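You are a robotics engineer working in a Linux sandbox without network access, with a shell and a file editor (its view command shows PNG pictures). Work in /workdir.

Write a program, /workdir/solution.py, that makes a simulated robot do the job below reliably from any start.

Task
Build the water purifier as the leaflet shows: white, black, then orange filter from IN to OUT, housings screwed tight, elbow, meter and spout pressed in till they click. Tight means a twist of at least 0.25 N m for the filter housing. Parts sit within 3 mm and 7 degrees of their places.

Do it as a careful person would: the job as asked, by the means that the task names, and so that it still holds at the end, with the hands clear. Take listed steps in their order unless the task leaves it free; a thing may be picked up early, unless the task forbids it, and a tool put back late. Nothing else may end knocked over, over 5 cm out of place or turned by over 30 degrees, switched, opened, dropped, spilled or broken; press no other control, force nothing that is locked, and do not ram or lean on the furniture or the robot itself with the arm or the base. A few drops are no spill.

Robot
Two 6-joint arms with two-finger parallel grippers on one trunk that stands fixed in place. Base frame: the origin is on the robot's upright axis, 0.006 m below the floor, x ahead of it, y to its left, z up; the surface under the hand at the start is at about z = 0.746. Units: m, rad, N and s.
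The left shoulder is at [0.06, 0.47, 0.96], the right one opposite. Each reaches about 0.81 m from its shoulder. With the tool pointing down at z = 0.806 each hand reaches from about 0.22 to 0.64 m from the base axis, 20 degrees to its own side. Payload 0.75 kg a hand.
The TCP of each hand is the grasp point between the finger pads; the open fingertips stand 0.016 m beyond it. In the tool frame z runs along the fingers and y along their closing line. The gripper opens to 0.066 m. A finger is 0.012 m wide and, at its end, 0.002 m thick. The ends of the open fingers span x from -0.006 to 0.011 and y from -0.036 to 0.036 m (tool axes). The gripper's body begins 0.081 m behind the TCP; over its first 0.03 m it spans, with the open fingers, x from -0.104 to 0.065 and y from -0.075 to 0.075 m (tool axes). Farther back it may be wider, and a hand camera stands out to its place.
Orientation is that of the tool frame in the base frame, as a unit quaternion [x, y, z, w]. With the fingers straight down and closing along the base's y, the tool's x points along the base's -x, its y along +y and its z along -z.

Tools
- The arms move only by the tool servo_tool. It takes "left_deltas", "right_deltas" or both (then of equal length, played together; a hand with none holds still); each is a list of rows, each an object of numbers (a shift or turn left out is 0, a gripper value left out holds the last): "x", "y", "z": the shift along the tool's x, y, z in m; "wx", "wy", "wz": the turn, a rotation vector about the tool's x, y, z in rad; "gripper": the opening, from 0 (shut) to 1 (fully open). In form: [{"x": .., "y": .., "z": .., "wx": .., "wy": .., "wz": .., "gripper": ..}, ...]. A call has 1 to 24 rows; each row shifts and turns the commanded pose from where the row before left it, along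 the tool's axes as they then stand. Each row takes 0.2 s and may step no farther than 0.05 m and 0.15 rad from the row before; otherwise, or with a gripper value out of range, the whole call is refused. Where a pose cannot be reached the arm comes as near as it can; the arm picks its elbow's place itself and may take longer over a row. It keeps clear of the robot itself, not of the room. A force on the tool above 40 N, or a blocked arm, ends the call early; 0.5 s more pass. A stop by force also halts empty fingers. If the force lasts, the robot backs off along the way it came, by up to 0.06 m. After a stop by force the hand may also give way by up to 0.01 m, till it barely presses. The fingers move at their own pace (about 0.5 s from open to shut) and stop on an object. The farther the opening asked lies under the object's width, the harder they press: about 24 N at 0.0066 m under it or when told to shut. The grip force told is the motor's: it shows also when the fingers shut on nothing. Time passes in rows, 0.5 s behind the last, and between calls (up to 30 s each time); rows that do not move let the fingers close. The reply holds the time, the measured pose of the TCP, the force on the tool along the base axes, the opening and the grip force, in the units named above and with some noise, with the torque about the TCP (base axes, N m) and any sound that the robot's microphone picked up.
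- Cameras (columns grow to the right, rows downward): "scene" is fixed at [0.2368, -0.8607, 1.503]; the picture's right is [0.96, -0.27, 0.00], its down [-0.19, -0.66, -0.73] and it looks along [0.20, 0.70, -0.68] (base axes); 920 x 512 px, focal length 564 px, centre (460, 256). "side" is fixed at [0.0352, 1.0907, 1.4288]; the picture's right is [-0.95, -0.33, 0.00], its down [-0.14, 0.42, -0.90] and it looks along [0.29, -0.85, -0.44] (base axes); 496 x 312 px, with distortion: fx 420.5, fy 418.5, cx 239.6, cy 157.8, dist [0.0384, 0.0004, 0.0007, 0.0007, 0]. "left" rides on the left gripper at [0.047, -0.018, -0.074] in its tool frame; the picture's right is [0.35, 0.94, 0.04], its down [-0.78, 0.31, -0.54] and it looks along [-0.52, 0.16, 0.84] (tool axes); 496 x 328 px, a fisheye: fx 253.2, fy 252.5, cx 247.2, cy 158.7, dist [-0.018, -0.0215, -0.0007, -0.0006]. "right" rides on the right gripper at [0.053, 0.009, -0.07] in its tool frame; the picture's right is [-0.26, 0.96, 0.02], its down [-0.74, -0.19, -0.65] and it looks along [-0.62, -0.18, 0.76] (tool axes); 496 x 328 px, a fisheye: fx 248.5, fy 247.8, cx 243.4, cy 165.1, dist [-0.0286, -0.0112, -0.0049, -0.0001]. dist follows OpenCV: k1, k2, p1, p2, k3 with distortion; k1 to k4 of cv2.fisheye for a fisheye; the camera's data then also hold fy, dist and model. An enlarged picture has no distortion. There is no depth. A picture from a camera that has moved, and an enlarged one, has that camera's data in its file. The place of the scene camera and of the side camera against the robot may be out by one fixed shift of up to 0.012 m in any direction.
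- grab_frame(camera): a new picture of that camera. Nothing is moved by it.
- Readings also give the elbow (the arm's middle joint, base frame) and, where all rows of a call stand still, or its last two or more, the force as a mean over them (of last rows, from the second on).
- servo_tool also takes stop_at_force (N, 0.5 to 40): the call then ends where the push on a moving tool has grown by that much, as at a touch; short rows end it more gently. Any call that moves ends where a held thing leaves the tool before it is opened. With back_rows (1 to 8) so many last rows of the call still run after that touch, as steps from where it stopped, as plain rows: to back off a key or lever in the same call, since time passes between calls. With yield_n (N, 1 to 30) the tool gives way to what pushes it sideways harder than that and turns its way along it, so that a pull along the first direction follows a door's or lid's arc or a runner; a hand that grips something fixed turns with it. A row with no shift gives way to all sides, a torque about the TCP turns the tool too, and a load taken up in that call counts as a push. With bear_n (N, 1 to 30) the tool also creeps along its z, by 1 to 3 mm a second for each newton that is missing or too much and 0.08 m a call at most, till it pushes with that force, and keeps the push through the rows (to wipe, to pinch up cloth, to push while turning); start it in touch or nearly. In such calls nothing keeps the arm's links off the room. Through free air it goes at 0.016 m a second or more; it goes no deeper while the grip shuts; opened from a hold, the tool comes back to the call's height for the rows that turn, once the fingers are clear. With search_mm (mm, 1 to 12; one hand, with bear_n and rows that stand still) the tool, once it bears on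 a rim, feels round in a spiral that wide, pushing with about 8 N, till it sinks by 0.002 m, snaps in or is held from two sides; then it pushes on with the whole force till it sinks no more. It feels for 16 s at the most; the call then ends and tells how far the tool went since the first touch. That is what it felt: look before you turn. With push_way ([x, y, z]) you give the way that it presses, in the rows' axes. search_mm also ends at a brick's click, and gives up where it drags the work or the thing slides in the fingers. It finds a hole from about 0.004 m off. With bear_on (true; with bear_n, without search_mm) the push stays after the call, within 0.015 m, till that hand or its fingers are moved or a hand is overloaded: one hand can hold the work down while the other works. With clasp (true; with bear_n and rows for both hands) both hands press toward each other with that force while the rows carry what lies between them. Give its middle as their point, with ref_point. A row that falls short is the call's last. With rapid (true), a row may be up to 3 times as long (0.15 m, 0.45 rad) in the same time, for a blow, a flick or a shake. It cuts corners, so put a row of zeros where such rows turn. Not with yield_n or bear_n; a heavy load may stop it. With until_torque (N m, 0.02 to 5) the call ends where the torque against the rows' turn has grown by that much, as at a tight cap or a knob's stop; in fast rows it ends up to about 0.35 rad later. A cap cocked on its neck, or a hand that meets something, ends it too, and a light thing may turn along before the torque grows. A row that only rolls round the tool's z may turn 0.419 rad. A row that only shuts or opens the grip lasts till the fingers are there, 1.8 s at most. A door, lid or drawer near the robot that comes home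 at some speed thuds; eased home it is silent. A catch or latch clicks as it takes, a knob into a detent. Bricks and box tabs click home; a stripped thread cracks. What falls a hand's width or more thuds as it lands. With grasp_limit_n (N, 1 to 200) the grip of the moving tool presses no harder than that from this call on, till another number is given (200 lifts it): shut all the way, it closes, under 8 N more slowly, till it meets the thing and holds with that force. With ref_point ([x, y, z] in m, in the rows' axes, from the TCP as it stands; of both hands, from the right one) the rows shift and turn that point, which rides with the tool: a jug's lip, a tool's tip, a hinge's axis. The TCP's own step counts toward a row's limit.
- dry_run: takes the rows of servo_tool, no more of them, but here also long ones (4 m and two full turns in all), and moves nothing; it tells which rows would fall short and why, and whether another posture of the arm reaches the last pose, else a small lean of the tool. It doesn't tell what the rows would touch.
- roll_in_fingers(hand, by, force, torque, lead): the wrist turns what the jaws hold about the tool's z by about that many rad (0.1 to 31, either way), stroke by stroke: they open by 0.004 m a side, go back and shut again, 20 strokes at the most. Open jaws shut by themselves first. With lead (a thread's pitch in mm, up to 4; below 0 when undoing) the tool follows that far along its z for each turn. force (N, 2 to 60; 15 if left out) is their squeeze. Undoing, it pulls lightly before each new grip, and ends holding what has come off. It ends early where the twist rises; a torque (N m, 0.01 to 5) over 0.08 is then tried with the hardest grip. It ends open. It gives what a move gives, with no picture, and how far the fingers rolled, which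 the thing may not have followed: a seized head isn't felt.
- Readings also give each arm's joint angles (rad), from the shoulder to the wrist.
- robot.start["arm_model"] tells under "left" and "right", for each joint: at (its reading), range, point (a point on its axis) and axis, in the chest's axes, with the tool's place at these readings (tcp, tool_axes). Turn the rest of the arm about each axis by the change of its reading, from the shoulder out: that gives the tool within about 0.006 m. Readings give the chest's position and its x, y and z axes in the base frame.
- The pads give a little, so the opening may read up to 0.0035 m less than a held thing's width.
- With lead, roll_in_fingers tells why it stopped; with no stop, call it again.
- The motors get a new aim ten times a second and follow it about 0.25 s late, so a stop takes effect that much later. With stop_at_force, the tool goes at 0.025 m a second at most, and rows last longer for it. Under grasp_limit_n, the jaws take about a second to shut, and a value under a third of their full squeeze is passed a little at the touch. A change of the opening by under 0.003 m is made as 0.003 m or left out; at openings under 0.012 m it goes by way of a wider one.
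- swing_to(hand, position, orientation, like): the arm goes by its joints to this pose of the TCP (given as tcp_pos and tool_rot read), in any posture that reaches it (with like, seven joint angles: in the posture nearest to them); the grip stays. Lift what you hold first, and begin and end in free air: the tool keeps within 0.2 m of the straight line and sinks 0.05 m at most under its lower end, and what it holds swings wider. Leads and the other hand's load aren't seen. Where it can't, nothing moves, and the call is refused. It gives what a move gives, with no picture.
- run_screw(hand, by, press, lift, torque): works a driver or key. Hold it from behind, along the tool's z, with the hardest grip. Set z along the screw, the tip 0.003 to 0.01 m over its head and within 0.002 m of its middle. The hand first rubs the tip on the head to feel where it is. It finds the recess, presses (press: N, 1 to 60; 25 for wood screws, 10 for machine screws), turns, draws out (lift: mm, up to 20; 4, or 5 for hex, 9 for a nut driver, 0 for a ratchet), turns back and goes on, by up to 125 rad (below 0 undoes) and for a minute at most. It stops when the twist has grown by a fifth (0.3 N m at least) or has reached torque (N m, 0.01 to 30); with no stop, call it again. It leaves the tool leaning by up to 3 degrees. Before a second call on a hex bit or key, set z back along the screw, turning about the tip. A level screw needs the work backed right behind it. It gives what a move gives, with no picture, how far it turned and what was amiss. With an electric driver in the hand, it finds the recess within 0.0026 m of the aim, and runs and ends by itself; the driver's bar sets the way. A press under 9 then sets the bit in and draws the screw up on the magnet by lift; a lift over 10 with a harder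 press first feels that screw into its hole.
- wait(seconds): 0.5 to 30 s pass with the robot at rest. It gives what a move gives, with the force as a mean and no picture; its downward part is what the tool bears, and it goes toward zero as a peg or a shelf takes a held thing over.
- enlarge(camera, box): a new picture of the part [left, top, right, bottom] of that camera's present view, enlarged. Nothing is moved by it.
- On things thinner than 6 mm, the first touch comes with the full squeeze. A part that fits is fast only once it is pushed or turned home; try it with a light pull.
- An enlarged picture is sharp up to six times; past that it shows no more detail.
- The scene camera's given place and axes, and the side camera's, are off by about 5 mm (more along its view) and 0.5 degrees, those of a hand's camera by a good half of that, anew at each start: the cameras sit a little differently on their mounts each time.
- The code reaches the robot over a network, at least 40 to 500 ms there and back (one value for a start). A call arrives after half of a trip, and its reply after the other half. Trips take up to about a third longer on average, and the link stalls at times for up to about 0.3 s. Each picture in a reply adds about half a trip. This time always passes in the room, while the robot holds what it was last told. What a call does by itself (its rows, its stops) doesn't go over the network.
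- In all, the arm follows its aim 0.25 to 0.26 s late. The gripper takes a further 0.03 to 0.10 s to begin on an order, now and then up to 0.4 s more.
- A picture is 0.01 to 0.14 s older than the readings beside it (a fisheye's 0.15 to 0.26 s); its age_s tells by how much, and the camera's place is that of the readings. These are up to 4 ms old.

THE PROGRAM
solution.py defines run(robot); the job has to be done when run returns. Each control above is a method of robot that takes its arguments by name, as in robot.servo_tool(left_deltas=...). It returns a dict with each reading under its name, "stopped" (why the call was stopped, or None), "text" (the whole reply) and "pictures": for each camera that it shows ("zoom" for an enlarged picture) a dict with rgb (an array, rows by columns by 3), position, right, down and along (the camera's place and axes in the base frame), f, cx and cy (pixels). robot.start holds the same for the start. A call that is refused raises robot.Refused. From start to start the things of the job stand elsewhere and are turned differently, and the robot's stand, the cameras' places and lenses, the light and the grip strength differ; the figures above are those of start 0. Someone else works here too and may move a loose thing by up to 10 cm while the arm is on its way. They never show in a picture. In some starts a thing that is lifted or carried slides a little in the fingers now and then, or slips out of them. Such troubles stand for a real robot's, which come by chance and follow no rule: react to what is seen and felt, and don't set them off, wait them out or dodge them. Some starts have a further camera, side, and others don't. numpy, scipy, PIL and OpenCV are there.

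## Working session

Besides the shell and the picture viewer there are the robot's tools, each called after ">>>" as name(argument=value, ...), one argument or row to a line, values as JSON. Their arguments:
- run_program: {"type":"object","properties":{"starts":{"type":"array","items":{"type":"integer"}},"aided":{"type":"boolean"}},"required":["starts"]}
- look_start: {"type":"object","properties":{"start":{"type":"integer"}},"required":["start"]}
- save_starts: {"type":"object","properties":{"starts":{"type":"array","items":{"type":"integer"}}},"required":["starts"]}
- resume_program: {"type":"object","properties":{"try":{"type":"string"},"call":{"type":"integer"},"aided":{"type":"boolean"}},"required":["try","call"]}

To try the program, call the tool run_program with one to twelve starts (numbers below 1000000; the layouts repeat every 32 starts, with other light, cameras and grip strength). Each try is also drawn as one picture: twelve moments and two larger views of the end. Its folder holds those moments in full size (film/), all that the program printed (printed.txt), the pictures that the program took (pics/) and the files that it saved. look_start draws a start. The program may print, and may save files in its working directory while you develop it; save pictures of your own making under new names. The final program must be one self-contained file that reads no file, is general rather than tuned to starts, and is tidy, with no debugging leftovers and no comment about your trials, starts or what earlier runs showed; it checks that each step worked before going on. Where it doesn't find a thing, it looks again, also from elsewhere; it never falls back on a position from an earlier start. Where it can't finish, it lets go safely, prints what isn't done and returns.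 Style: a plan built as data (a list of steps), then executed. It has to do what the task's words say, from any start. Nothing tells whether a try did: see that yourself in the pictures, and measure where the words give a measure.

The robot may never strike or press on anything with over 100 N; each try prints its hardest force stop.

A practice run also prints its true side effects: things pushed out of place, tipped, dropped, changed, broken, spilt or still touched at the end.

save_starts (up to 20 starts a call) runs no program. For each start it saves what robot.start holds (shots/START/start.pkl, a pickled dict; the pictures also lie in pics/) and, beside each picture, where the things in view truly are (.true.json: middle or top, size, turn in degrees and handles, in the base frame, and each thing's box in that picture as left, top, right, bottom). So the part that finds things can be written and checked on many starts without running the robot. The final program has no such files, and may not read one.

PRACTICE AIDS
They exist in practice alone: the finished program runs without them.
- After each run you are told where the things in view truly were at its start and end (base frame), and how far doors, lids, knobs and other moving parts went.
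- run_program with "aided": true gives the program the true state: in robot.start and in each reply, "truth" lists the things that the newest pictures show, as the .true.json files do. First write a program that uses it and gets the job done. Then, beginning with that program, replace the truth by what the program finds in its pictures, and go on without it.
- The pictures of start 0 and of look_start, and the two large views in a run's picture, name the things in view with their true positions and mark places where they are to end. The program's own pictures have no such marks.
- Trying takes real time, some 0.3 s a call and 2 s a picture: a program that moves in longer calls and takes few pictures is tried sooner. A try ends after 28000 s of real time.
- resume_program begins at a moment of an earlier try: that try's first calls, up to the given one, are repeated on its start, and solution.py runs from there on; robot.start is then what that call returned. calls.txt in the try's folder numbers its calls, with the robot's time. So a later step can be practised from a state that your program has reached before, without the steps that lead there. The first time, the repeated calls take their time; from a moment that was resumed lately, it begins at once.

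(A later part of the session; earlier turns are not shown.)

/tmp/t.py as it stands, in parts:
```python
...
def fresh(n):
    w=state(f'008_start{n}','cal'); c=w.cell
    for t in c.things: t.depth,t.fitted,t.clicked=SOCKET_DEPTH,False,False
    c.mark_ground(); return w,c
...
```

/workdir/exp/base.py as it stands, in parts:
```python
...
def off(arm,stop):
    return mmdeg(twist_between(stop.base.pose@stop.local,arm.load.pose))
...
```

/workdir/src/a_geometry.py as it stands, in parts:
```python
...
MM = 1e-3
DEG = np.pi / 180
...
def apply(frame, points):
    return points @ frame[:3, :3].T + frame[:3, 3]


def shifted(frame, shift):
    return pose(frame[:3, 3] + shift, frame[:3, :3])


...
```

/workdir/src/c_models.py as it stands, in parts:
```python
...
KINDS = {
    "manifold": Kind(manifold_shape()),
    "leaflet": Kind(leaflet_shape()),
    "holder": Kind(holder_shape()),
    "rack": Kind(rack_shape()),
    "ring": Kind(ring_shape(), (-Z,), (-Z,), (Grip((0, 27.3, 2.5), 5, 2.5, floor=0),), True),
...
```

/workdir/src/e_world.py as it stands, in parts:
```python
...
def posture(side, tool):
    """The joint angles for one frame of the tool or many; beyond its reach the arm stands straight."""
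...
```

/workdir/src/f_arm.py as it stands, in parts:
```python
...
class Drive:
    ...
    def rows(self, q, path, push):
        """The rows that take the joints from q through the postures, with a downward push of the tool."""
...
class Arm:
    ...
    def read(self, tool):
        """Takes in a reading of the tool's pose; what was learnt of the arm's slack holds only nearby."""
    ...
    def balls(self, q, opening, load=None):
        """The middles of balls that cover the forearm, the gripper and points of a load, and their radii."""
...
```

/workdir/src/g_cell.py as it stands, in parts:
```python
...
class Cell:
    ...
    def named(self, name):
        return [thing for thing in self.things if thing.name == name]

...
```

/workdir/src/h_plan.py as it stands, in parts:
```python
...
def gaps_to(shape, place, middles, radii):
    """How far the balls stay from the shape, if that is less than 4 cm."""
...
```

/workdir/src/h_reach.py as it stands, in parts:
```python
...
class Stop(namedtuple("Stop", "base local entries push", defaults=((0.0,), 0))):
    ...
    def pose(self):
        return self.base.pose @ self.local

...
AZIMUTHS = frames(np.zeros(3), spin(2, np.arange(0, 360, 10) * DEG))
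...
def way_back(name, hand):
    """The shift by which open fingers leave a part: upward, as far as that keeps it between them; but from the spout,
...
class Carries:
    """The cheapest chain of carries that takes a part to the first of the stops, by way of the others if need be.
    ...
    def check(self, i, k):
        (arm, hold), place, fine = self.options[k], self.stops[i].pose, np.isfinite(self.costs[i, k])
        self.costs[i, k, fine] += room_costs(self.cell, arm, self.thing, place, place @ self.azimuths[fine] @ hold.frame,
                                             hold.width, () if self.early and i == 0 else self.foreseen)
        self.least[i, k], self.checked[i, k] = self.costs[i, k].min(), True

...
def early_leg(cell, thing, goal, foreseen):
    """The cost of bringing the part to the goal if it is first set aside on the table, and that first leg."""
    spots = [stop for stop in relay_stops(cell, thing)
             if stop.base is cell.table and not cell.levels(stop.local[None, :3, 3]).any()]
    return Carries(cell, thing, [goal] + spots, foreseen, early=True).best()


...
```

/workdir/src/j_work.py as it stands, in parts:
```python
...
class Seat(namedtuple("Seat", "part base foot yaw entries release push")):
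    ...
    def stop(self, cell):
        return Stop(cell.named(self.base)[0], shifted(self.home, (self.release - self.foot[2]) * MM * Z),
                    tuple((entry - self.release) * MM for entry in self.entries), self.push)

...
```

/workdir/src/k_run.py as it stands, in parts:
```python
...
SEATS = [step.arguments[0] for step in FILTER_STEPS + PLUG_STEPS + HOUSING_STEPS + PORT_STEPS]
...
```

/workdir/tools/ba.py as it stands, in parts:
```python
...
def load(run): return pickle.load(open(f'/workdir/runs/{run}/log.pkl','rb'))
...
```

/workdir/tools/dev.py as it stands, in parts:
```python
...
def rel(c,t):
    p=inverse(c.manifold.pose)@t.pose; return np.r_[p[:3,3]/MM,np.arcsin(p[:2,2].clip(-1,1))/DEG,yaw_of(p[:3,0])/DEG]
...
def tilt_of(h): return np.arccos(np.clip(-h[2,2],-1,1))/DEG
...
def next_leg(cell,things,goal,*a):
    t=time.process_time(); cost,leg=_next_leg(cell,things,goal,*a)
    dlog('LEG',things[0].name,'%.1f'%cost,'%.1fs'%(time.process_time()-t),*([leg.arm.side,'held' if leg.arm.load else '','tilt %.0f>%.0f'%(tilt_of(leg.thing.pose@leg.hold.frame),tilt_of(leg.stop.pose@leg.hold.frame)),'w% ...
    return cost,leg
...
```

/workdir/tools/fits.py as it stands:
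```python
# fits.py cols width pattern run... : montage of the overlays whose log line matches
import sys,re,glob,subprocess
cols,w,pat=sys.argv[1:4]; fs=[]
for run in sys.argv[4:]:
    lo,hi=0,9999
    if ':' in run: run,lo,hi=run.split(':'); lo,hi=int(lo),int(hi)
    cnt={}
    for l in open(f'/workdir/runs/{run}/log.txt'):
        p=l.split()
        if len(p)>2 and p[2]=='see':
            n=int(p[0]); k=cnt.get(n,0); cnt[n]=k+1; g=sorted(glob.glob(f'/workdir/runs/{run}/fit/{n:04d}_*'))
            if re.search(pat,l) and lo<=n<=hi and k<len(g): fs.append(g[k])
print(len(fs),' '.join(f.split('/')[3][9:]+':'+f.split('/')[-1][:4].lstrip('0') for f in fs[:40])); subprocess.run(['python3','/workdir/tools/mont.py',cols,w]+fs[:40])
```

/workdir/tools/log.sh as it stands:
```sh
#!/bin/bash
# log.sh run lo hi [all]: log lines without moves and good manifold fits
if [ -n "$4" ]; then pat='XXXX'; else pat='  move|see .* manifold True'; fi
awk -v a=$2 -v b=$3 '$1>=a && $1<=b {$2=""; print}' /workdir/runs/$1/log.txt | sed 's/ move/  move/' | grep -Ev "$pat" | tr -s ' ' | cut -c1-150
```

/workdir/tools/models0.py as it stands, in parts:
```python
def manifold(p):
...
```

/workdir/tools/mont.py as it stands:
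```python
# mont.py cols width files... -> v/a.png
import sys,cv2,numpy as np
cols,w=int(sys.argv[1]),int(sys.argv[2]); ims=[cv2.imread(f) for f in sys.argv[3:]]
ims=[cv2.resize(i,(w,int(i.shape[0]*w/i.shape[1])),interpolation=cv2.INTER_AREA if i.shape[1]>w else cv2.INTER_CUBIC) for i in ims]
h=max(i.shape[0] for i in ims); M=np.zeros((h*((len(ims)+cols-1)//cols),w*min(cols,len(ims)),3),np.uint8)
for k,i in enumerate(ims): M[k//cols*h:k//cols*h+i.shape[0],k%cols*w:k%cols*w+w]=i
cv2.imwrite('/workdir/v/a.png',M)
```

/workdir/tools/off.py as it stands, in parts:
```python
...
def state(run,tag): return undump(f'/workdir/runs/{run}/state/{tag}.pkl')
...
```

```bash
cd /workdir && tools/log.sh 020_start1 400 660 | grep -Ev 'CLOSED housing op 5[678].* XX' | awk 'NR<45 || $1>560' | cut -c1-130 | head -130
```

```text
402 CLOSED plug op 22.4 of 24.0 [-0.1 0.4 -0.6 -0.2 -0.2 -0.1]
404 see right plug True e0.74 c0.55 s0.70 [ 0. -0.1 0.6 -0.8 0. -0.2]
404 INHAND plug [-0.1 -0.1 0.2 -0.1 0.5 -0. ]
404 LEG plug 2.1 0.0s right held tilt 31>30 w23 from [388.7 91.5 790.2] to [ 0. 0. 86.5] yaw -60 True
406 at [ 1.9 -90. 125.2 -0.3 -0.3 39.7]
408 see side orange filter True e0.89 c0.76 s0.56 [-0.2 0.3 -0.3 -0.2 -0. 0.1]
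408 see side plug True e0.91 c0.62 s0.68 [ 0.3 -0.9 2.2 4.5 0.1 -0.4]
409 see right orange filter True e0.78 c0.81 s0.80 [-0.3 -0. -0.2 0.1 -0.1 -0.2]
409 see right plug True e0.76 c0.67 s0.70 [-0.5 -0.5 -0.2 1.4 -0.5 -1.1]
409 INHAND plug [ 0.1 0.1 0.2 -0.6 1.2 -0. ]
410 at [ -0.1 -89.3 117. -0.2 0.1 40.1]
411 at [ -0.4 -89.4 114. -0. -0.3 40. ]
412 at [ 0.2 -89.7 113.5 -0.1 -0.5 39.9]
413 at [ 0.9 -90. 109.5 -0.4 -0. 40.3]
414 at [ 0.8 -89.9 107.4 -0.4 -0.3 40.4]
415 at [ 1.1 -89.6 107.5 -0.4 -0.5 40. ]
416 at [ -0. -90.3 107.6 -0.4 -0.3 40.1]
417 at [ -1.1 -91.1 103.6 0. -0.1 40.3]
418 at [ -0.7 -90.8 103.1 -0.1 -0.2 40.1]
419 at [ -1. -90.8 101.3 0.1 -0.4 40.1]
420 at [ -1. -90.9 101.3 0.1 -0.4 40.1]
421 at [ -1. -91. 99.1 0.2 -0.1 39.8]
422 at [ -1.3 -91.1 99.1 0.2 -0.2 40.2]
423 at [ -0.1 -89.8 100. -0.1 -0.4 39.8]
426 see scene orange filter True e0.89 c0.69 s0.41 [-0.2 -0.2 0.5 0.1 -0.1 0.1]
427 see side orange filter True e0.99 c0.74 s0.46 [-0.1 0.2 -0.3 -0. -0. 0.1]
427 see side plug True e0.93 c0.88 s0.45 [-0.2 0. 0.2 0.6 0. -0.1]
428 see right orange filter True e0.96 c0.84 s0.54 [-0.3 0. -0.5 0.1 -0.1 -0.1]
428 see right plug True e0.98 c0.82 s0.63 [-0. -0.3 -0.3 0.7 -0.1 0.1]
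428 SEEN plug True [ -0.3 -90.1 102.5 -0. -0.4 39.9]
428 STEP 14 set aside the parts that would get out of reach
428 LEG housing inf 0.4s
428 LEG restrictor 2.0 0.3s right tilt 0>0 w12 from [ 497.5 -336.8 756.3] to [ -78. -125. 31.] yaw 170 True
428 LEG spout 5.2 1.9s left tilt 23>20 w12 from [473.4 177.5 808.1] to [-78. 45. 6.] yaw 150 False
428 LEG elbow 4.4 0.2s left tilt 23>70 w33 from [345. 299.2 757.5] to [-78. 125. 24.] yaw -90 False
428 STEP 15 screw a housing tight over the black filter
428 LEG housing 2.4 0.2s left tilt 20>70 w59 from [461.1 500.3 776.6] to [ 0. 0. 11.] yaw -20 True
432 see left housing True e0.95 c0.66 s1.00 [ 2.8 -4.7 0.6 -0.2 -0.1 0.3]
434 see left housing True e0.88 c0.65 s1.00 [ 0.4 -0.8 0.5 0.2 0. 0.1]
438 CLOSED housing op 58.4 of 58.6 [ 0.2 -0.2 -0.6 -0.1 -0. -0.1]
440 see left housing True e0.85 c0.68 s0.95 [-0.1 -0.4 0.3 0.2 0.1 -0.2]
440 INHAND housing [-0.6 -0.2 0.2 0.2 -0.1 -0. ]
440 LEG housing 2.1 0.0s left held tilt 20>70 w59 from [457.2 504.4 808.7] to [ 0. 0. 11.] yaw -20 True
443 at [ 1. -0.3 132.6 -0. 0.3 -20. ]
561 TURN 0>45 got 45.3 z 7.8 T [0.43, -0.06, 0.11]
564 CLOSED housing op 55.6 of 57.0 [ 0.3 -0.4 0.6 0. 0.2 0.2]
565 TURN 0>45 got 45.0 z 8.1 T [0.34, -0.03, 0.12]
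568 CLOSED housing op 55.6 of 57.0 [ 0.5 -0. -0.5 -0.1 0.2 -0.1]
569 TURN 0>45 got 44.8 z 7.9 T [0.27, 0.02, 0.1]
572 CLOSED housing op 55.6 of 57.0 [ 0.3 -0.4 0.4 0. 0.2 0.2]
573 STOPPED stopped in row 8 (right hand): the torque grew by the amount asked; the commanded pose is now the measured one
573 TURN 0>45 got 35.0 z 7.3 T [-0.7, -0.05, -0.59]
574 TURN 35>41 got 38.4 z 7.4 T [0.28, 0.43, 0.78]
577 see scene housing True e0.92 c0.75 s0.47 [ 0. 0.2 -0.9 -0.2 0.1 -0.1]
578 see side housing True e0.91 c0.79 s0.74 [-0.2 -0.1 -0.3 0.1 -0.1 0.2]
579 see right housing True e0.86 c0.78 s0.89 [ 0. -0.4 1.2 -0. 0.2 0.1]
579 SEEN housing True [ 0.2 0.1 4.8 -0. 0.1 0.2]
579 STEP 16 screw a housing tight over the white filter
579 LEG housing 2.4 0.1s left tilt 10>80 w59 from [521.5 383.3 775.7] to [ 0. 90. 11.] yaw -90 True
584 see left housing True e0.54 c0.67 s1.00 [ 3.6 -0.4 2.2 -0.9 -0.2 -0.1]
586 see left housing True e0.65 c0.64 s1.00 [ 0.1 -0.3 1.6 -0.4 -0.1 -0.1]
590 CLOSED housing op 58.4 of 58.6 [-0.5 0.2 -0.3 0.1 -0. 0. ]
592 see left housing True e0.68 c0.67 s0.89 [ 0.3 1.4 2.2 1.2 0.8 -0.3]
592 INHAND housing [-2.8 -1.1 -2.1 -0. -0.4 -0.4]
592 LEG housing 2.0 0.0s left held tilt 10>80 w59 from [521.5 388.1 803.8] to [ 0. 90. 11.] yaw -90 True
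595 at [ -2.3 89.6 130.2 0.3 0. -90.5]
597 see scene housing True e0.69 c0.55 s0.95 [-0.5 -0.4 0.7 0.6 -0. 0.1]
598 see side housing True e0.58 c0.61 s0.94 [ 0.3 2.9 3.1 -1.2 -0. -0.1]
599 see left housing True e0.74 c0.66 s0.81 [-1.2 -0.4 0.6 -0.5 -0.3 -0.2]
599 INHAND housing [ 1.8 0.6 2.6 0.1 -0.3 0.5]
600 at [ 0.6 92.6 128.1 0.2 -0. -89.7]
601 at [ 1.3 91.3 124.8 0. 0.2 -89.9]
602 at [ 1.5 91. 122.8 0. 0.2 -89.9]
603 TROUBLE something held the left arm up
603 LEG housing 2.2 0.0s left held tilt 85>81 w55 from [558.6 60.7 914.5] to [ 0. 90. 11.] yaw -90 True
604 at [ 3.5 71.9 198.8 -1.2 4.3 -89.8]
605 see left housing False e0.53 c0.51 s0.77 [ 2.1 7. -7.2 4.2 2. 1.7]
606 see left housing False e0.47 c0.61 s0.69 [ -2.6 17.5 -13.1 9.2 -0.9 -0.1]
606 INHAND housing [0. 0. 0. 0. 0. 0.]
608 at [ 0.3 89.7 133.1 -0.1 0. -90.1]
610 see scene housing False e0.38 c0.18 s0.88 [ -1. -38.7 11.6 14. -1. -1. ]
611 see side housing False e0.39 c0.41 s0.87 [-7.9 -4.5 48.4 16. -7.9 0.6]
612 see left housing False e0.46 c0.50 s0.57 [ -1.8 15. -37.9 20.9 3. 0.3]
613 see scene housing False e0.38 c0.46 s0.90 [ -0.7 -46. 5.9 14.7 -6.7 -7.4]
614 see side housing False e0.46 c0.27 s0.92 [ -3.5 -35.2 17.8 4.2 -4.3 -0.5]
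615 see left housing False e0.48 c0.57 s0.74 [ 3.1 18.8 -10.9 11.1 -5.5 1.4]
615 INHAND housing [-0. 0. 0. -0. 0. -0.]
616 at [ -0.5 90.2 128.4 -0. -0.2 -90.1]
617 at [ 0. 90.5 125.2 -0.1 -0.1 -90. ]
618 at [ -0.4 90.3 121.4 -0. -0.1 -90.1]
619 TROUBLE something held the left arm up
619 LEG housing 2.1 0.0s left held tilt 85>81 w55 from [559.4 68.3 914.7] to [ 0. 90. 11.] yaw -90 True
620 at [ 2.5 80.7 198.2 0.9 4.7 -89.1]
621 see left housing False e0.31 c0.84 s0.60 [ -0.1 17.6 -22. 13.1 -2.6 0. ]
622 see left housing False e0.37 c0.66 s0.69 [ 1.1 21.8 -18.9 15.5 3.2 3.4]
622 INHAND housing [0. 0. 0. 0. 0. 0.]
624 at [ -0.1 90.8 133.2 -0.1 -0.1 -89.8]
626 see scene housing False e0.44 c0.17 s0.74 [ -1.9 -36.4 12.9 4.6 -6.7 -6.8]
627 see side housing False e0.42 c0.24 s0.92 [ -4.6 -37.7 20.3 6.9 -4.2 -0.3]
628 see left housing False e0.46 c0.63 s0.63 [ 4.3 16.3 -21.3 14.3 -1.5 2.5]
629 see scene housing True e0.55 c0.60 s0.89 [ -2.1 -43.2 -12.3 3.3 -6.3 -5.6]
630 see side housing True e0.58 c0.57 s0.94 [ -0.8 -6.3 -14.2 0.3 4.3 1.8]
631 see left housing True e0.60 c0.59 s1.00 [-0.5 -0.4 1.3 1.4 -1.5 -0.4]
631 INHAND housing [ 12.1 0.1 -45. 1.2 -4.2 -0.8]
631 TROUBLE the housing slid in the fingers
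631 LEG housing 4.0 0.0s left held tilt 81>85 w55 from [ 553. 87.1 1017.3] to [ 0. 90. 11.] yaw -10 True
634 at [ -1.5 89.9 130.2 0.2 -0.1 -10.4]
636 see scene housing True e0.68 c0.51 s0.89 [-0.1 -1.1 -1.4 0.6 -0.7 0.9]
637 see side housing True e0.64 c0.58 s0.95 [ 0.2 1. 2.5 0.1 -2.1 -0.9]
638 see left housing True e0.74 c0.45 s1.00 [-1.1 1.3 1. 0.2 -1.2 -1.3]
638 INHAND housing [-1.2 -0. -1.2 -0.4 -1. -0.6]
639 at [ 0.1 89.8 129.2 -0.2 0.4 -10.1]
640 at [ 0.4 90.4 125.9 0. 0.1 -10.1]
641 at [ 0.5 89.9 122.4 -0.1 0.1 -10.1]
642 TROUBLE something held the left arm up
642 LEG housing 4.3 0.0s left held tilt 93>86 w52 from [565.5 70.7 926.2] to [ 0. 90. 11.] yaw -80 True
643 at [ 18.4 83.6 209.2 -6.1 2.3 -9.7]
644 see left housing False e0.47 c0.07 s0.85 [-0.5 -6.7 3.2 -8.3 17.7 12.7]
645 see left housing False e0.34 c0.19 s0.86 [ -1.6 24.2 -9.6 17.7 -12.7 -5.1]
645 INHAND housing [0. 0. 0. 0. 0. 0.]
648 at [ 1.7 90.2 130.9 -0.3 0.2 -80.4]
650 see scene housing False e0.46 c0.24 s0.81 [ -0.7 -27.1 28.4 6.1 -9.1 -12.3]
651 see side housing False e0.50 c0.31 s0.96 [-5.7 -7.4 -3.7 -7.6 -2.4 1.5]
652 see left housing False e0.38 c0.46 s0.97 [-3. 21.8 21. -6. -4.3 0.2]
653 see scene housing True e0.67 c0.61 s0.85 [ -1.9 -33.2 -3.7 4.8 -3.5 -3.6]
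654 see side housing False e0.51 c0.51 s0.92 [-0.5 -4. -7.5 0. 1.9 1. ]
655 see left housing True e0.65 c0.49 s1.00 [-3.9 1.3 11.1 1.9 -2.4 -1.3]
655 INHAND housing [ 10.9 -1.1 -30.2 -0.9 -5.7 -2.2]
655 TROUBLE the housing slid in the fingers
655 TROUBLE no place to put the housing down
```

```bash
cd /workdir && ls runs/020_start1 runs/020_start1/film | head -40; python3 tools/fits.py 4 360 'housing' 020_start1:583:613; tools/log.sh 020_start1 600 604 all;  tools/log.sh 020_start1 443 462 all | cut -c1-130
```

```text
runs/020_start1:
calls.txt
film
film.png
fit
log.txt
moves.pkl
pics
printed.txt
snap
solution.py
state

runs/020_start1/film:
00_0s.png
01_35s.png
02_73s.png
03_100s.png
04_147s.png
05_211s.png
06_300s.png
07_413s.png
08_566s.png
09_664s.png
10_780s.png
11_903s.png
12 1:584 1:586 1:592 1:597 1:598 1:599 1:605 1:606 1:610 1:611 1:612 1:613
600 move left 1 err [ 0.7 2.6 0.1 -0. 0.2 0.3] F [16.7 -6. -5.3] T [0.03, -0.02, -0.29] op 58.4
600 at [ 0.6 92.6 128.1 0.2 -0. -89.7]
601 move left 1 err [ 0.9 1.8 -0.3 -0.2 0. 0.1] F [-4.5 2.5 0.6] T [0.11, 0.01, -0.02] op 58.4
601 at [ 1.3 91.3 124.8 0. 0.2 -89.9]
602 move left 1 err [ 1.2 1.5 0.8 -0.2 0. 0.1] F [-3.3 2.3 2.7] T [-0.02, 0.0, -0.18] op 58.4
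602 at [ 1.5 91. 122.8 0. 0.2 -89.9]
603 TROUBLE something held the left arm up
603 LEG housing 2.2 0.0s left held tilt 85>81 w55 from [558.6 60.7 914.5] to [ 0. 90. 11.] yaw -90 True
604 move left 9 err [-0.1 -1. 0.3 -0. 0.4 -0.1] F [ 2.9 -0.6 -6. ] T [-0.16, 0.07, -0.26] op 53.6
604 at [ 3.5 71.9 198.8 -1.2 4.3 -89.8]
443 move left 1 err [ 0.7 0.5 0.6 -0.3 -0. -0. ] F [ 1.6 -1. 2.7] T [0.05, 0.12, 0.29] op 58.4
443 at [ 1. -0.3 132.6 -0. 0.3 -20. ]
445 see scene manifold True e0.87 c0.17 s0.33 [ 0. 0.3 -0. -0.1 0. 0. ]
445 see scene housing True e0.93 c0.78 s0.83 [ 0.2 2.3 1.7 -0.4 0.1 -0.1]
446 see side housing True e0.97 c0.61 s0.81 [ 0.1 0. -0.7 0.3 0.1 -0.1]
447 see left housing True e0.94 c0.75 s0.95 [ 0.6 1.2 -0.2 0.3 0. 0.3]
447 INHAND housing [0.1 0. 0.3 0.1 0.2 0. ]
448 move left 1 err [ 0.1 0.1 -0.6 0.3 0. -0.1] F [-1.1 1.6 1.4] T [-0.06, -0.02, -0.26] op 58.4
448 at [ 0.3 0.7 127.4 0. -0.3 -20.1]
449 move left 1 err [-0. -0.8 -3.1 0.3 0.1 -0.5] F [-0.1 1.7 0.1] T [0.05, -0.07, -0.08] op 58.4
449 at [ -0.1 -0.2 121.9 0.1 -0.3 -20.5]
450 move left 1 err [ 0.3 -0.4 0.5 -0.3 -0. -0. ] F [-0.4 2. 2. ] T [-0.15, 0.13, -0.26] op 58.4
450 at [ 0.4 -1. 122.5 -0. 0.3 -20. ]
451 move left 7 err [ 0.7 -0.6 2.2 -0.2 -0.2 -0. ] F [ 0.6 -0.8 3.3] T [0.0, 0.0, 0.33] op 58.4
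451 at [ 1.1 -0.9 30.4 -0.2 0.2 -20. ]
453 see scene manifold True e0.86 c1.00 s0.19 [ 0. 0.1 -0.3 -0.1 0.1 0. ]
453 see scene housing True e0.93 c0.74 s0.79 [ 0.9 0.5 1. -0.3 -0.1 -0.1]
454 see side manifold True e0.86 c0.29 s0.38 [ 0. 0.1 -0.1 0.1 -0. -0. ]
454 see side housing True e0.92 c0.83 s0.58 [-0.4 -0.1 -0.4 0.3 0. 0.1]
455 see left manifold True e0.97 c1.00 s0.09 [ 0.2 0.6 -0.7 -0.2 0.2 0.1]
455 see left housing True e0.90 c0.76 s0.95 [ 0.1 0.4 -0.4 0.2 0. 0.1]
455 INHAND housing [-0.2 -0.1 -0.1 0. -0.1 -0.1]
456 move left 1 err [ 0.7 -0. -0.3 0.2 0.1 -0.1] F [-0.9 2.3 2.7] T [-0.07, 0.03, -0.27] op 58.4
456 at [ 0.6 0.4 23.7 0. -0.2 -20.1]
457 move left 1 err [ 0.7 0.3 -0.1 0.2 0.1 0. ] F [ 1.7 -1. 2.7] T [-0.11, 0.18, -0.13] op 58.4
457 at [ 0.6 0.6 20.9 0. -0.2 -20. ]
458 move left 1 err [ 0.8 0.5 -0.9 0.1 0.1 0.1] F [0.3 0.9 3.4] T [-0.11, 0.16, -0.2] op 58.4
458 at [ 0.5 0.7 17.1 0.1 -0.1 -19.9]
459 move left 1 err [ 1. 0.2 0.2 -0. -0. 0. ] F [1.9 0.2 2.1] T [-0.14, 0.21, -0.2] op 58.4 push 0
459 at [ 1. 0.1 13.3 -0. 0. -20. ]
460 move left 1 err [ 0.1 0.3 1.2 0.2 -0.1 -0. ] F [-0.4 0.2 4. ] T [-0.06, 0.25, -0.15] op 58.4 push 0
460 at [ 0.2 0.6 10.5 -0.1 -0.1 -20. ]
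461 move left 1 err [ 0.2 0.2 3.9 0.1 -0.3 0. ] F [-4.1 4.7 5.6] T [-0.12, 0.28, -0.21] op 58.4 push 0
461 at [ 0.8 0.3 10.5 -0.3 -0.1 -20. ]
462 move left 1 err [ 0.2 0.1 1.9 0.1 -0.3 0.1] F [-10.7 13.9 9.3] T [-0.02, 0.04, -0.32] op 58.4 push 4
462 at [ 0.9 0.1 10.4 -0.3 -0. -19.9]
```

View /workdir/v/a.png

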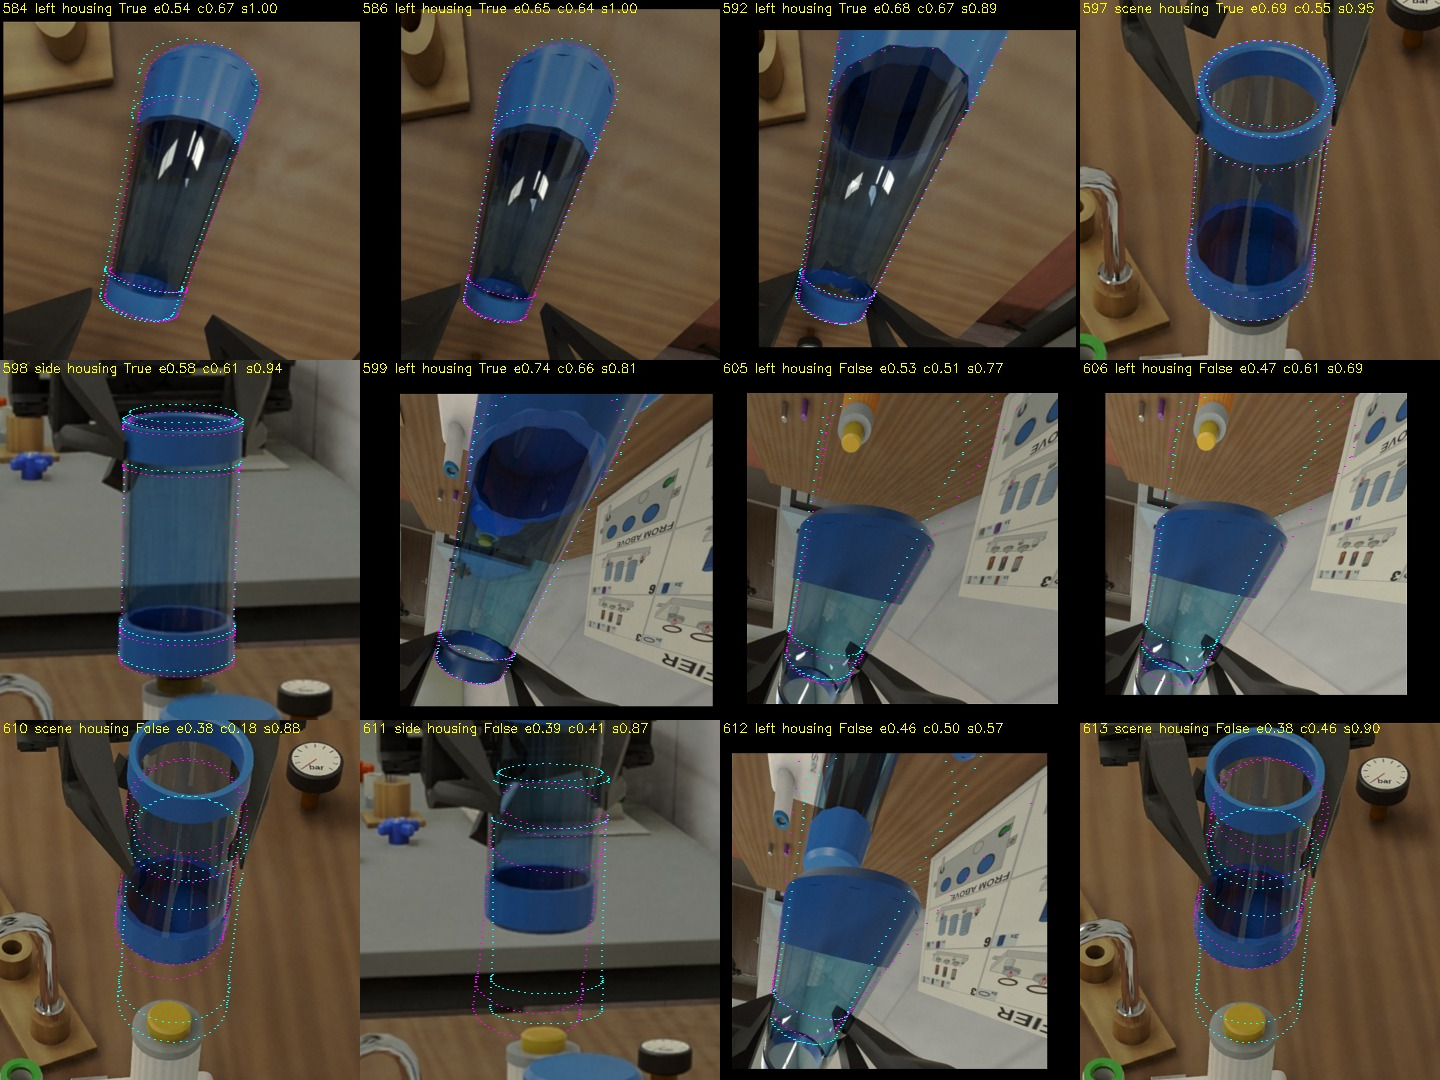

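```bash
cd /workdir && grep -h MISSING runs/020*/log.txt; tools/log.sh 020_start4 88 180 | cut -c1-130 | head -80; tail -5 runs/020_start4/printed.txt | cut -c1-400
```

```text
  93  121.2 MISSING []
  97  119.2 MISSING []
 115  140.0 MISSING []
89 search right elbow 0/1 0.3s
93 search right elbow 0/1 0.2s
96 see right manifold False e0.76 c0.18 s0.96 [-0.8 -4.2 -8.9 1.3 0. -0.3]
96 search right elbow 0/1 0.5s
96 STEP 3 find the remaining parts
102 search scene elbow 0/1 0.5s
111 search side elbow 0/1 0.4s
115 search left elbow 1/1 0.5s
115 MISSING []
115 STEP 4 lay a ring round the white filter's boss
115 LEG ring 2.5 1.4s right tilt 20>20 w5 from [ 310.9 -243. 754.6] to [ 0. 90. 17.] yaw -60 True
120 see right ring True e0.87 c0.87 s1.00 [-3.1 2.9 -1.4 -0.3 -0. 0. ]
122 see right ring True e0.91 c0.86 s0.96 [-0.1 0.8 -1.4 -0.2 0. 0.1]
126 CLOSED ring op 3.6 of 5.0 [-0.3 -0.1 -0. -0.1 -0.1 0.1]
128 see right ring True e0.92 c0.81 s0.70 [-0.1 -0.2 -0.2 1.2 -0.6 -0.6]
128 INHAND ring [ 0.2 -0.1 -0. 1.1 0.7 0. ]
128 LEG ring 2.3 0.0s right held tilt 20>21 w4 from [ 316.1 -239.9 790.5] to [ 0. 90. 17.] yaw -130 True
131 at [ 2. 89.7 30.6 -0.5 -0.1 -130. ]
133 see scene ring True e0.90 c0.93 s0.39 [-0.5 0.3 0.1 -0.3 0.3 -0.5]
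134 see side ring True e0.90 c0.80 s0.78 [-0.3 -1. -3.8 0.3 0. -0.1]
135 see right ring True e0.93 c0.83 s0.70 [ 0.3 -0.2 0.4 0.2 -0.3 -0.2]
135 INHAND ring [-0.2 0.3 -0.3 0. 0.3 -0.2]
136 at [ -0.5 89.4 24.2 -0.1 -0. -130.1]
137 at [ -0.2 89.9 22.1 -0. -0. -130. ]
138 at [ 0.4 90.3 18.8 -0. 0.1 -130.1]
139 at [ -0.1 90. 16.1 0.2 -0.2 -130. ]
143 see side ring True e0.69 c0.99 s0.31 [ 0.6 1.3 -1.3 -2. 0.8 -3.4]
144 SEEN ring True [ 0.3 89.8 -1.2 -2.3 2.5 0.2]
144 STEP 5 lay a ring round the black filter's boss
144 LEG ring 2.3 1.0s right tilt 40>40 w5 from [282.8 -61.8 753.2] to [ 0. 0. 17.] yaw -130 True
147 see right ring True e0.91 c0.72 s1.00 [-4.3 0.2 -4. 0. 0.1 0.4]
149 see right ring True e0.88 c0.70 s0.94 [-0.3 0.5 -0.1 -0. 0.1 0.4]
153 CLOSED ring op 3.2 of 5.0 [ 0. -0.3 -0.2 0.1 0. 0.3]
155 see right ring True e0.84 c0.63 s0.78 [-0.3 -0.4 -2.4 0.7 0.9 1.3]
155 INHAND ring [-1. 1.2 0.5 0.8 -1. -0.4]
155 LEG ring 2.2 0.0s right held tilt 40>40 w4 from [288.5 -65.6 787.1] to [ 0. 0. 17.] yaw -20 True
157 at [ -1.7 0.2 28.3 0.4 -0.2 -19.8]
160 see side ring True e0.90 c0.81 s0.89 [-0.5 -0.1 -0.3 0.4 0.3 -0.3]
161 see right ring True e0.97 c0.45 s0.78 [-0. -0.2 -0.6 0.1 0.4 0.5]
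161 INHAND ring [ 0. 0. 0.1 -0.2 -0.2 0.1]
162 at [ -0.1 0.9 26. 0.2 -0.2 -20. ]
163 at [ 0.2 0.1 22.3 -0.4 -0.1 -20. ]
164 at [ -0.1 -0.1 19. -0.1 0.1 -19.9]
165 at [ 0.7 0.6 16.3 -0.1 0.1 -20.1]
169 SEEN ring False None
170 see scene ring False e0.29 c0.08 s0.56 [ 0. 4.1 4.4 6.1 -0.7 0.6]
171 see side ring False e0.54 c0.26 s0.68 [-1.2 6.4 0.1 2.3 -0.1 0.6]
172 see right ring False e0.38 c0.05 s0.71 [-1.7 -4.5 0.2 1.2 0.2 1. ]
172 SEEN ring False None
174 SEEN ring False None
177 search right ring 0/1 0.0s
solution.py:1322: RuntimeWarning: overflow encountered in multiply
  close = 2 * apart[tuple((pixels[:, ::-1] / 2).astype(int).T)] < thing.shape.bounds[1] * view.focal / points[:, 2]
FAILED 5 lay a ring round the black filter's boss 220:ring was not found|267:ring was not found|314:ring was not found|362:ring was not found|410:ring was not found
calls 413 pics 223 sim 491s cpu 29s mem 274MB
```

```bash
cd /workdir && cat > /tmp/a.py <<'E'
exec(open('/workdir/tools/off.py').read())
for tag in ('s6','s13'):
    w=state('020_start1',tag); c=w.cell
    homes,foreseen={"manifold":pose()},[]
    for i,seat in enumerate(SEATS):
        goal=seat.stop(c); goal=goal._replace(base=c.manifold,local=homes[seat.base]@goal.local)
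        if seat.part=='housing' and all(l.part!=seat.part for l in SEATS[i+1:]):
            for t in c.named('housing'):
                C=Carries(c,t,[goal],early=True)
                for k in np.flatnonzero(np.isfinite(C.least[0])): C.check(0,k)
                print(tag,rel(c,t),t.middle/MM,t.pose[:3,2],'late',next_leg(c,[t],goal,foreseen)[0],'early',early_leg(c,t,goal,foreseen)[0],'takes',np.isfinite(C.least[0]).sum(),C.least[0].min())
        homes[seat.part]=homes[seat.base]@seat.home; foreseen.append((KINDS[seat.part].shape,c.manifold.pose@homes[seat.part]))
print(rel(c,c.leaflet),c.manifold.pose[:3,3])
E
python3 /tmp/a.py; python3 tools/mont.py 1 1100 runs/020_start1/film/01_35s.png
```

```text
s6 [ 83.9 -23.   -0.7  12.1  77.9 145.1] [657.6  26.9 778.4] [0.1 1.  0. ] late inf early inf takes 0 inf
s6 [-70.6 402.1  -0.4  89.6  -0.4  24.1] [523.  381.9 778.4] [1.  0.1 0. ] late 4.421847224235535 early 4.421847224235535 takes 65 1.15
s6 [-112.3  558.2   -0.1   55.7  -34.3  153.6] [461.2 499.3 778.3] [ 0.9 -0.5 -0. ] late 4.421847343444824 early 4.421847343444824 takes 79 1.1500001
s13 [ 84.  -23.3  -0.9  12.2  77.8 134. ] [657.2  26.9 776.6] [0.1 1.  0. ] late inf early inf takes 0 inf
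s13 [-70.2 402.6  -0.6  89.6  -0.4   9.7] [522.9 382.6 776.7] [1.  0.1 0. ] late 4.421847105026245 early 4.421847105026245 takes 65 1.1500001
s13 [-111.9  558.9   -0.3   55.8  -34.2  158.5] [461.1 500.3 776.6] [ 0.9 -0.5 -0. ] late 4.421847105026245 early 4.421847105026245 takes 79 1.1500001
[197.9  -2.8 -30.4   0.1  -0.    9.3] [ 0.6 -0.   0.8]
```

View /workdir/v/a.png

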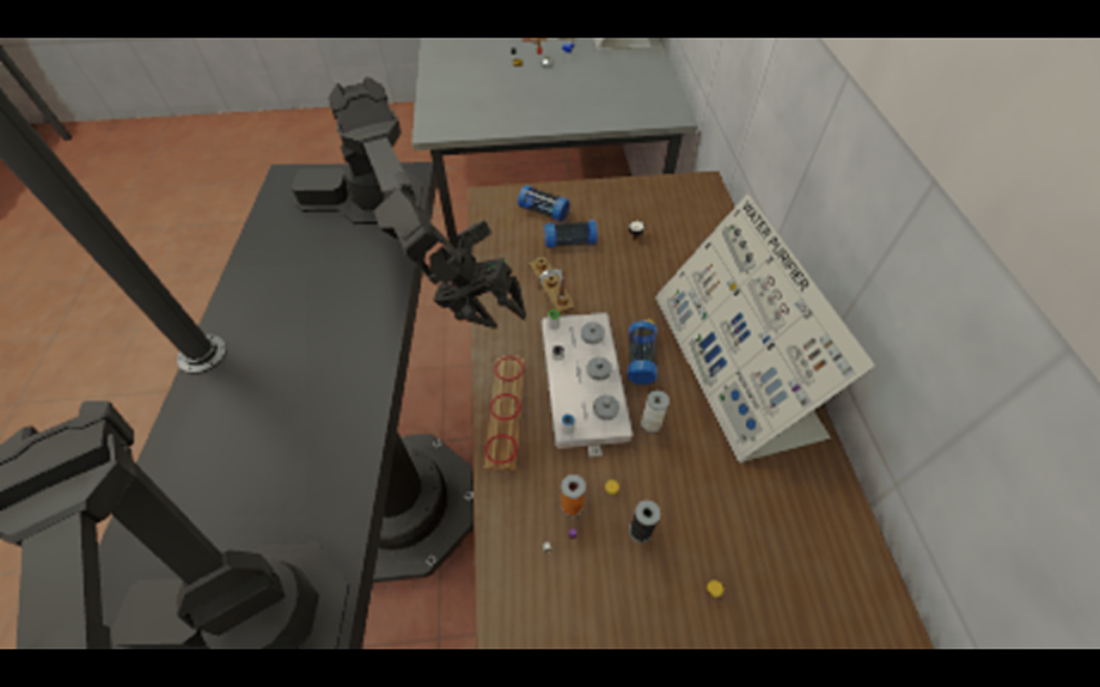

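```bash
cd /workdir && cat > /tmp/a.py <<'E'
exec(open('/tmp/t.py').read().split("if __name__")[0])
for src in ('020',13):
    if src=='020': w=state('020_start1','s6'); c=w.cell
    else: w,c=fresh(src)
    for t in c.named('housing'):
        C=Carries(c,t,[]); ks=np.flatnonzero(np.isfinite(C.least[0])); rows=[]
        for k in ks:
            arm,h=C.options[k]
            for j in np.flatnonzero(np.isfinite(C.costs[0,k])):
                H=t.pose@AZIMUTHS[j]@h.frame; ways=np.array([shifted(H,way_back('housing',H)*s) for s in (0,.24,.6,1)])
                m,r=arm.balls(arm.posture(ways),.066); g={o.name:gaps_to(o.shape,o.pose,m,r) for o in c.known if o is not t}
                worst=min(g,key=lambda n:g[n].min())
                rows.append((g[worst].min()/MM,worst,'tips %.1f body %.1f'%(g[worst][:,r==0].min()/MM,g[worst][:,r>0].min()/MM),arm.side,'z%.0f'%(apply(h.frame,.008*Z)[2]/MM),'cost %.1f/%.1f'%(C.costs[0,k,j],h.cost),'roll %.0f tilt %.0f'%(np.arcsin(H[2,1])/DEG,tilt_of(H)),'own %.1f'%(gaps_to(t.shape,t.pose,m,r).min()/MM)))
        if len(rows)<80:
            print(src,rel(c,t),t.middle/MM,t.pose[:3,2],len(rows))
            for r in sorted(rows,key=lambda r:-r[0])[:6]: print('   ',*r[1:])
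E
python3 /tmp/a.py; python3 - <<'E'
import json,glob,numpy as np
for n in range(16):
    out={}
    for f in glob.glob(f'/workdir/shots/{n}/pics/*.true.json'):
        d=json.load(open(f)); d=d if isinstance(d,list) else d['things']
        for t in d: out[(t['name'],tuple(t['centre']))]=t
    m=[t for t in out.values() if 'manifold' in t['name'] or 'purif' in t['name']]
    s=[]
    for t in out.values():
        c=np.array(t['centre']); d=min(np.hypot(c[0]-.06,c[1]-y) for y in(.47,-.47))
        if .66<d<.9 and c[2]<.83 and c[2]>.74: s.append('%s %.2f'%(t['name'].split()[-1],d))
    print(n,', '.join(s))
E
```

```text
020 [ 83.9 -23.   -0.7  12.1  77.9 145.1] [657.6  26.9 778.4] [0.1 1.  0. ] 11
    manifold tips 10.5 body -1.0 left z109 cost 4.0/1.1 roll 40 tilt 48 own 3.4
    manifold tips 8.4 body -1.3 left z107 cost 3.9/0.3 roll 40 tilt 48 own 3.6
    manifold tips 8.9 body -1.4 left z110 cost 4.2/1.0 roll 40 tilt 54 own 3.3
    manifold tips 3.8 body -2.1 left z114 cost 4.3/1.1 roll -40 tilt 41 own 3.5
    manifold tips 4.5 body -2.1 left z114 cost 4.0/1.1 roll -40 tilt 44 own 3.4
    manifold tips 5.2 body -2.7 left z114 cost 4.0/1.1 roll -40 tilt 48 own 3.4
0 plug 0.73
1 filter 0.69, plug 0.72, plug 0.67, housing 0.75
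2 filter 0.72
3 
4 
5 plug 0.66, housing 0.68, housing 0.69
6 filter 0.74, housing 0.69, meter 0.67
7 
8 filter 0.68, housing 0.67
9 plug 0.68, housing 0.73, housing 0.70, housing 0.73
10 plug 0.69, plug 0.70, housing 0.68
11 housing 0.71
12 housing 0.67
13 housing 0.69
14 plug 0.68
15 plug 0.68, meter 0.66
```

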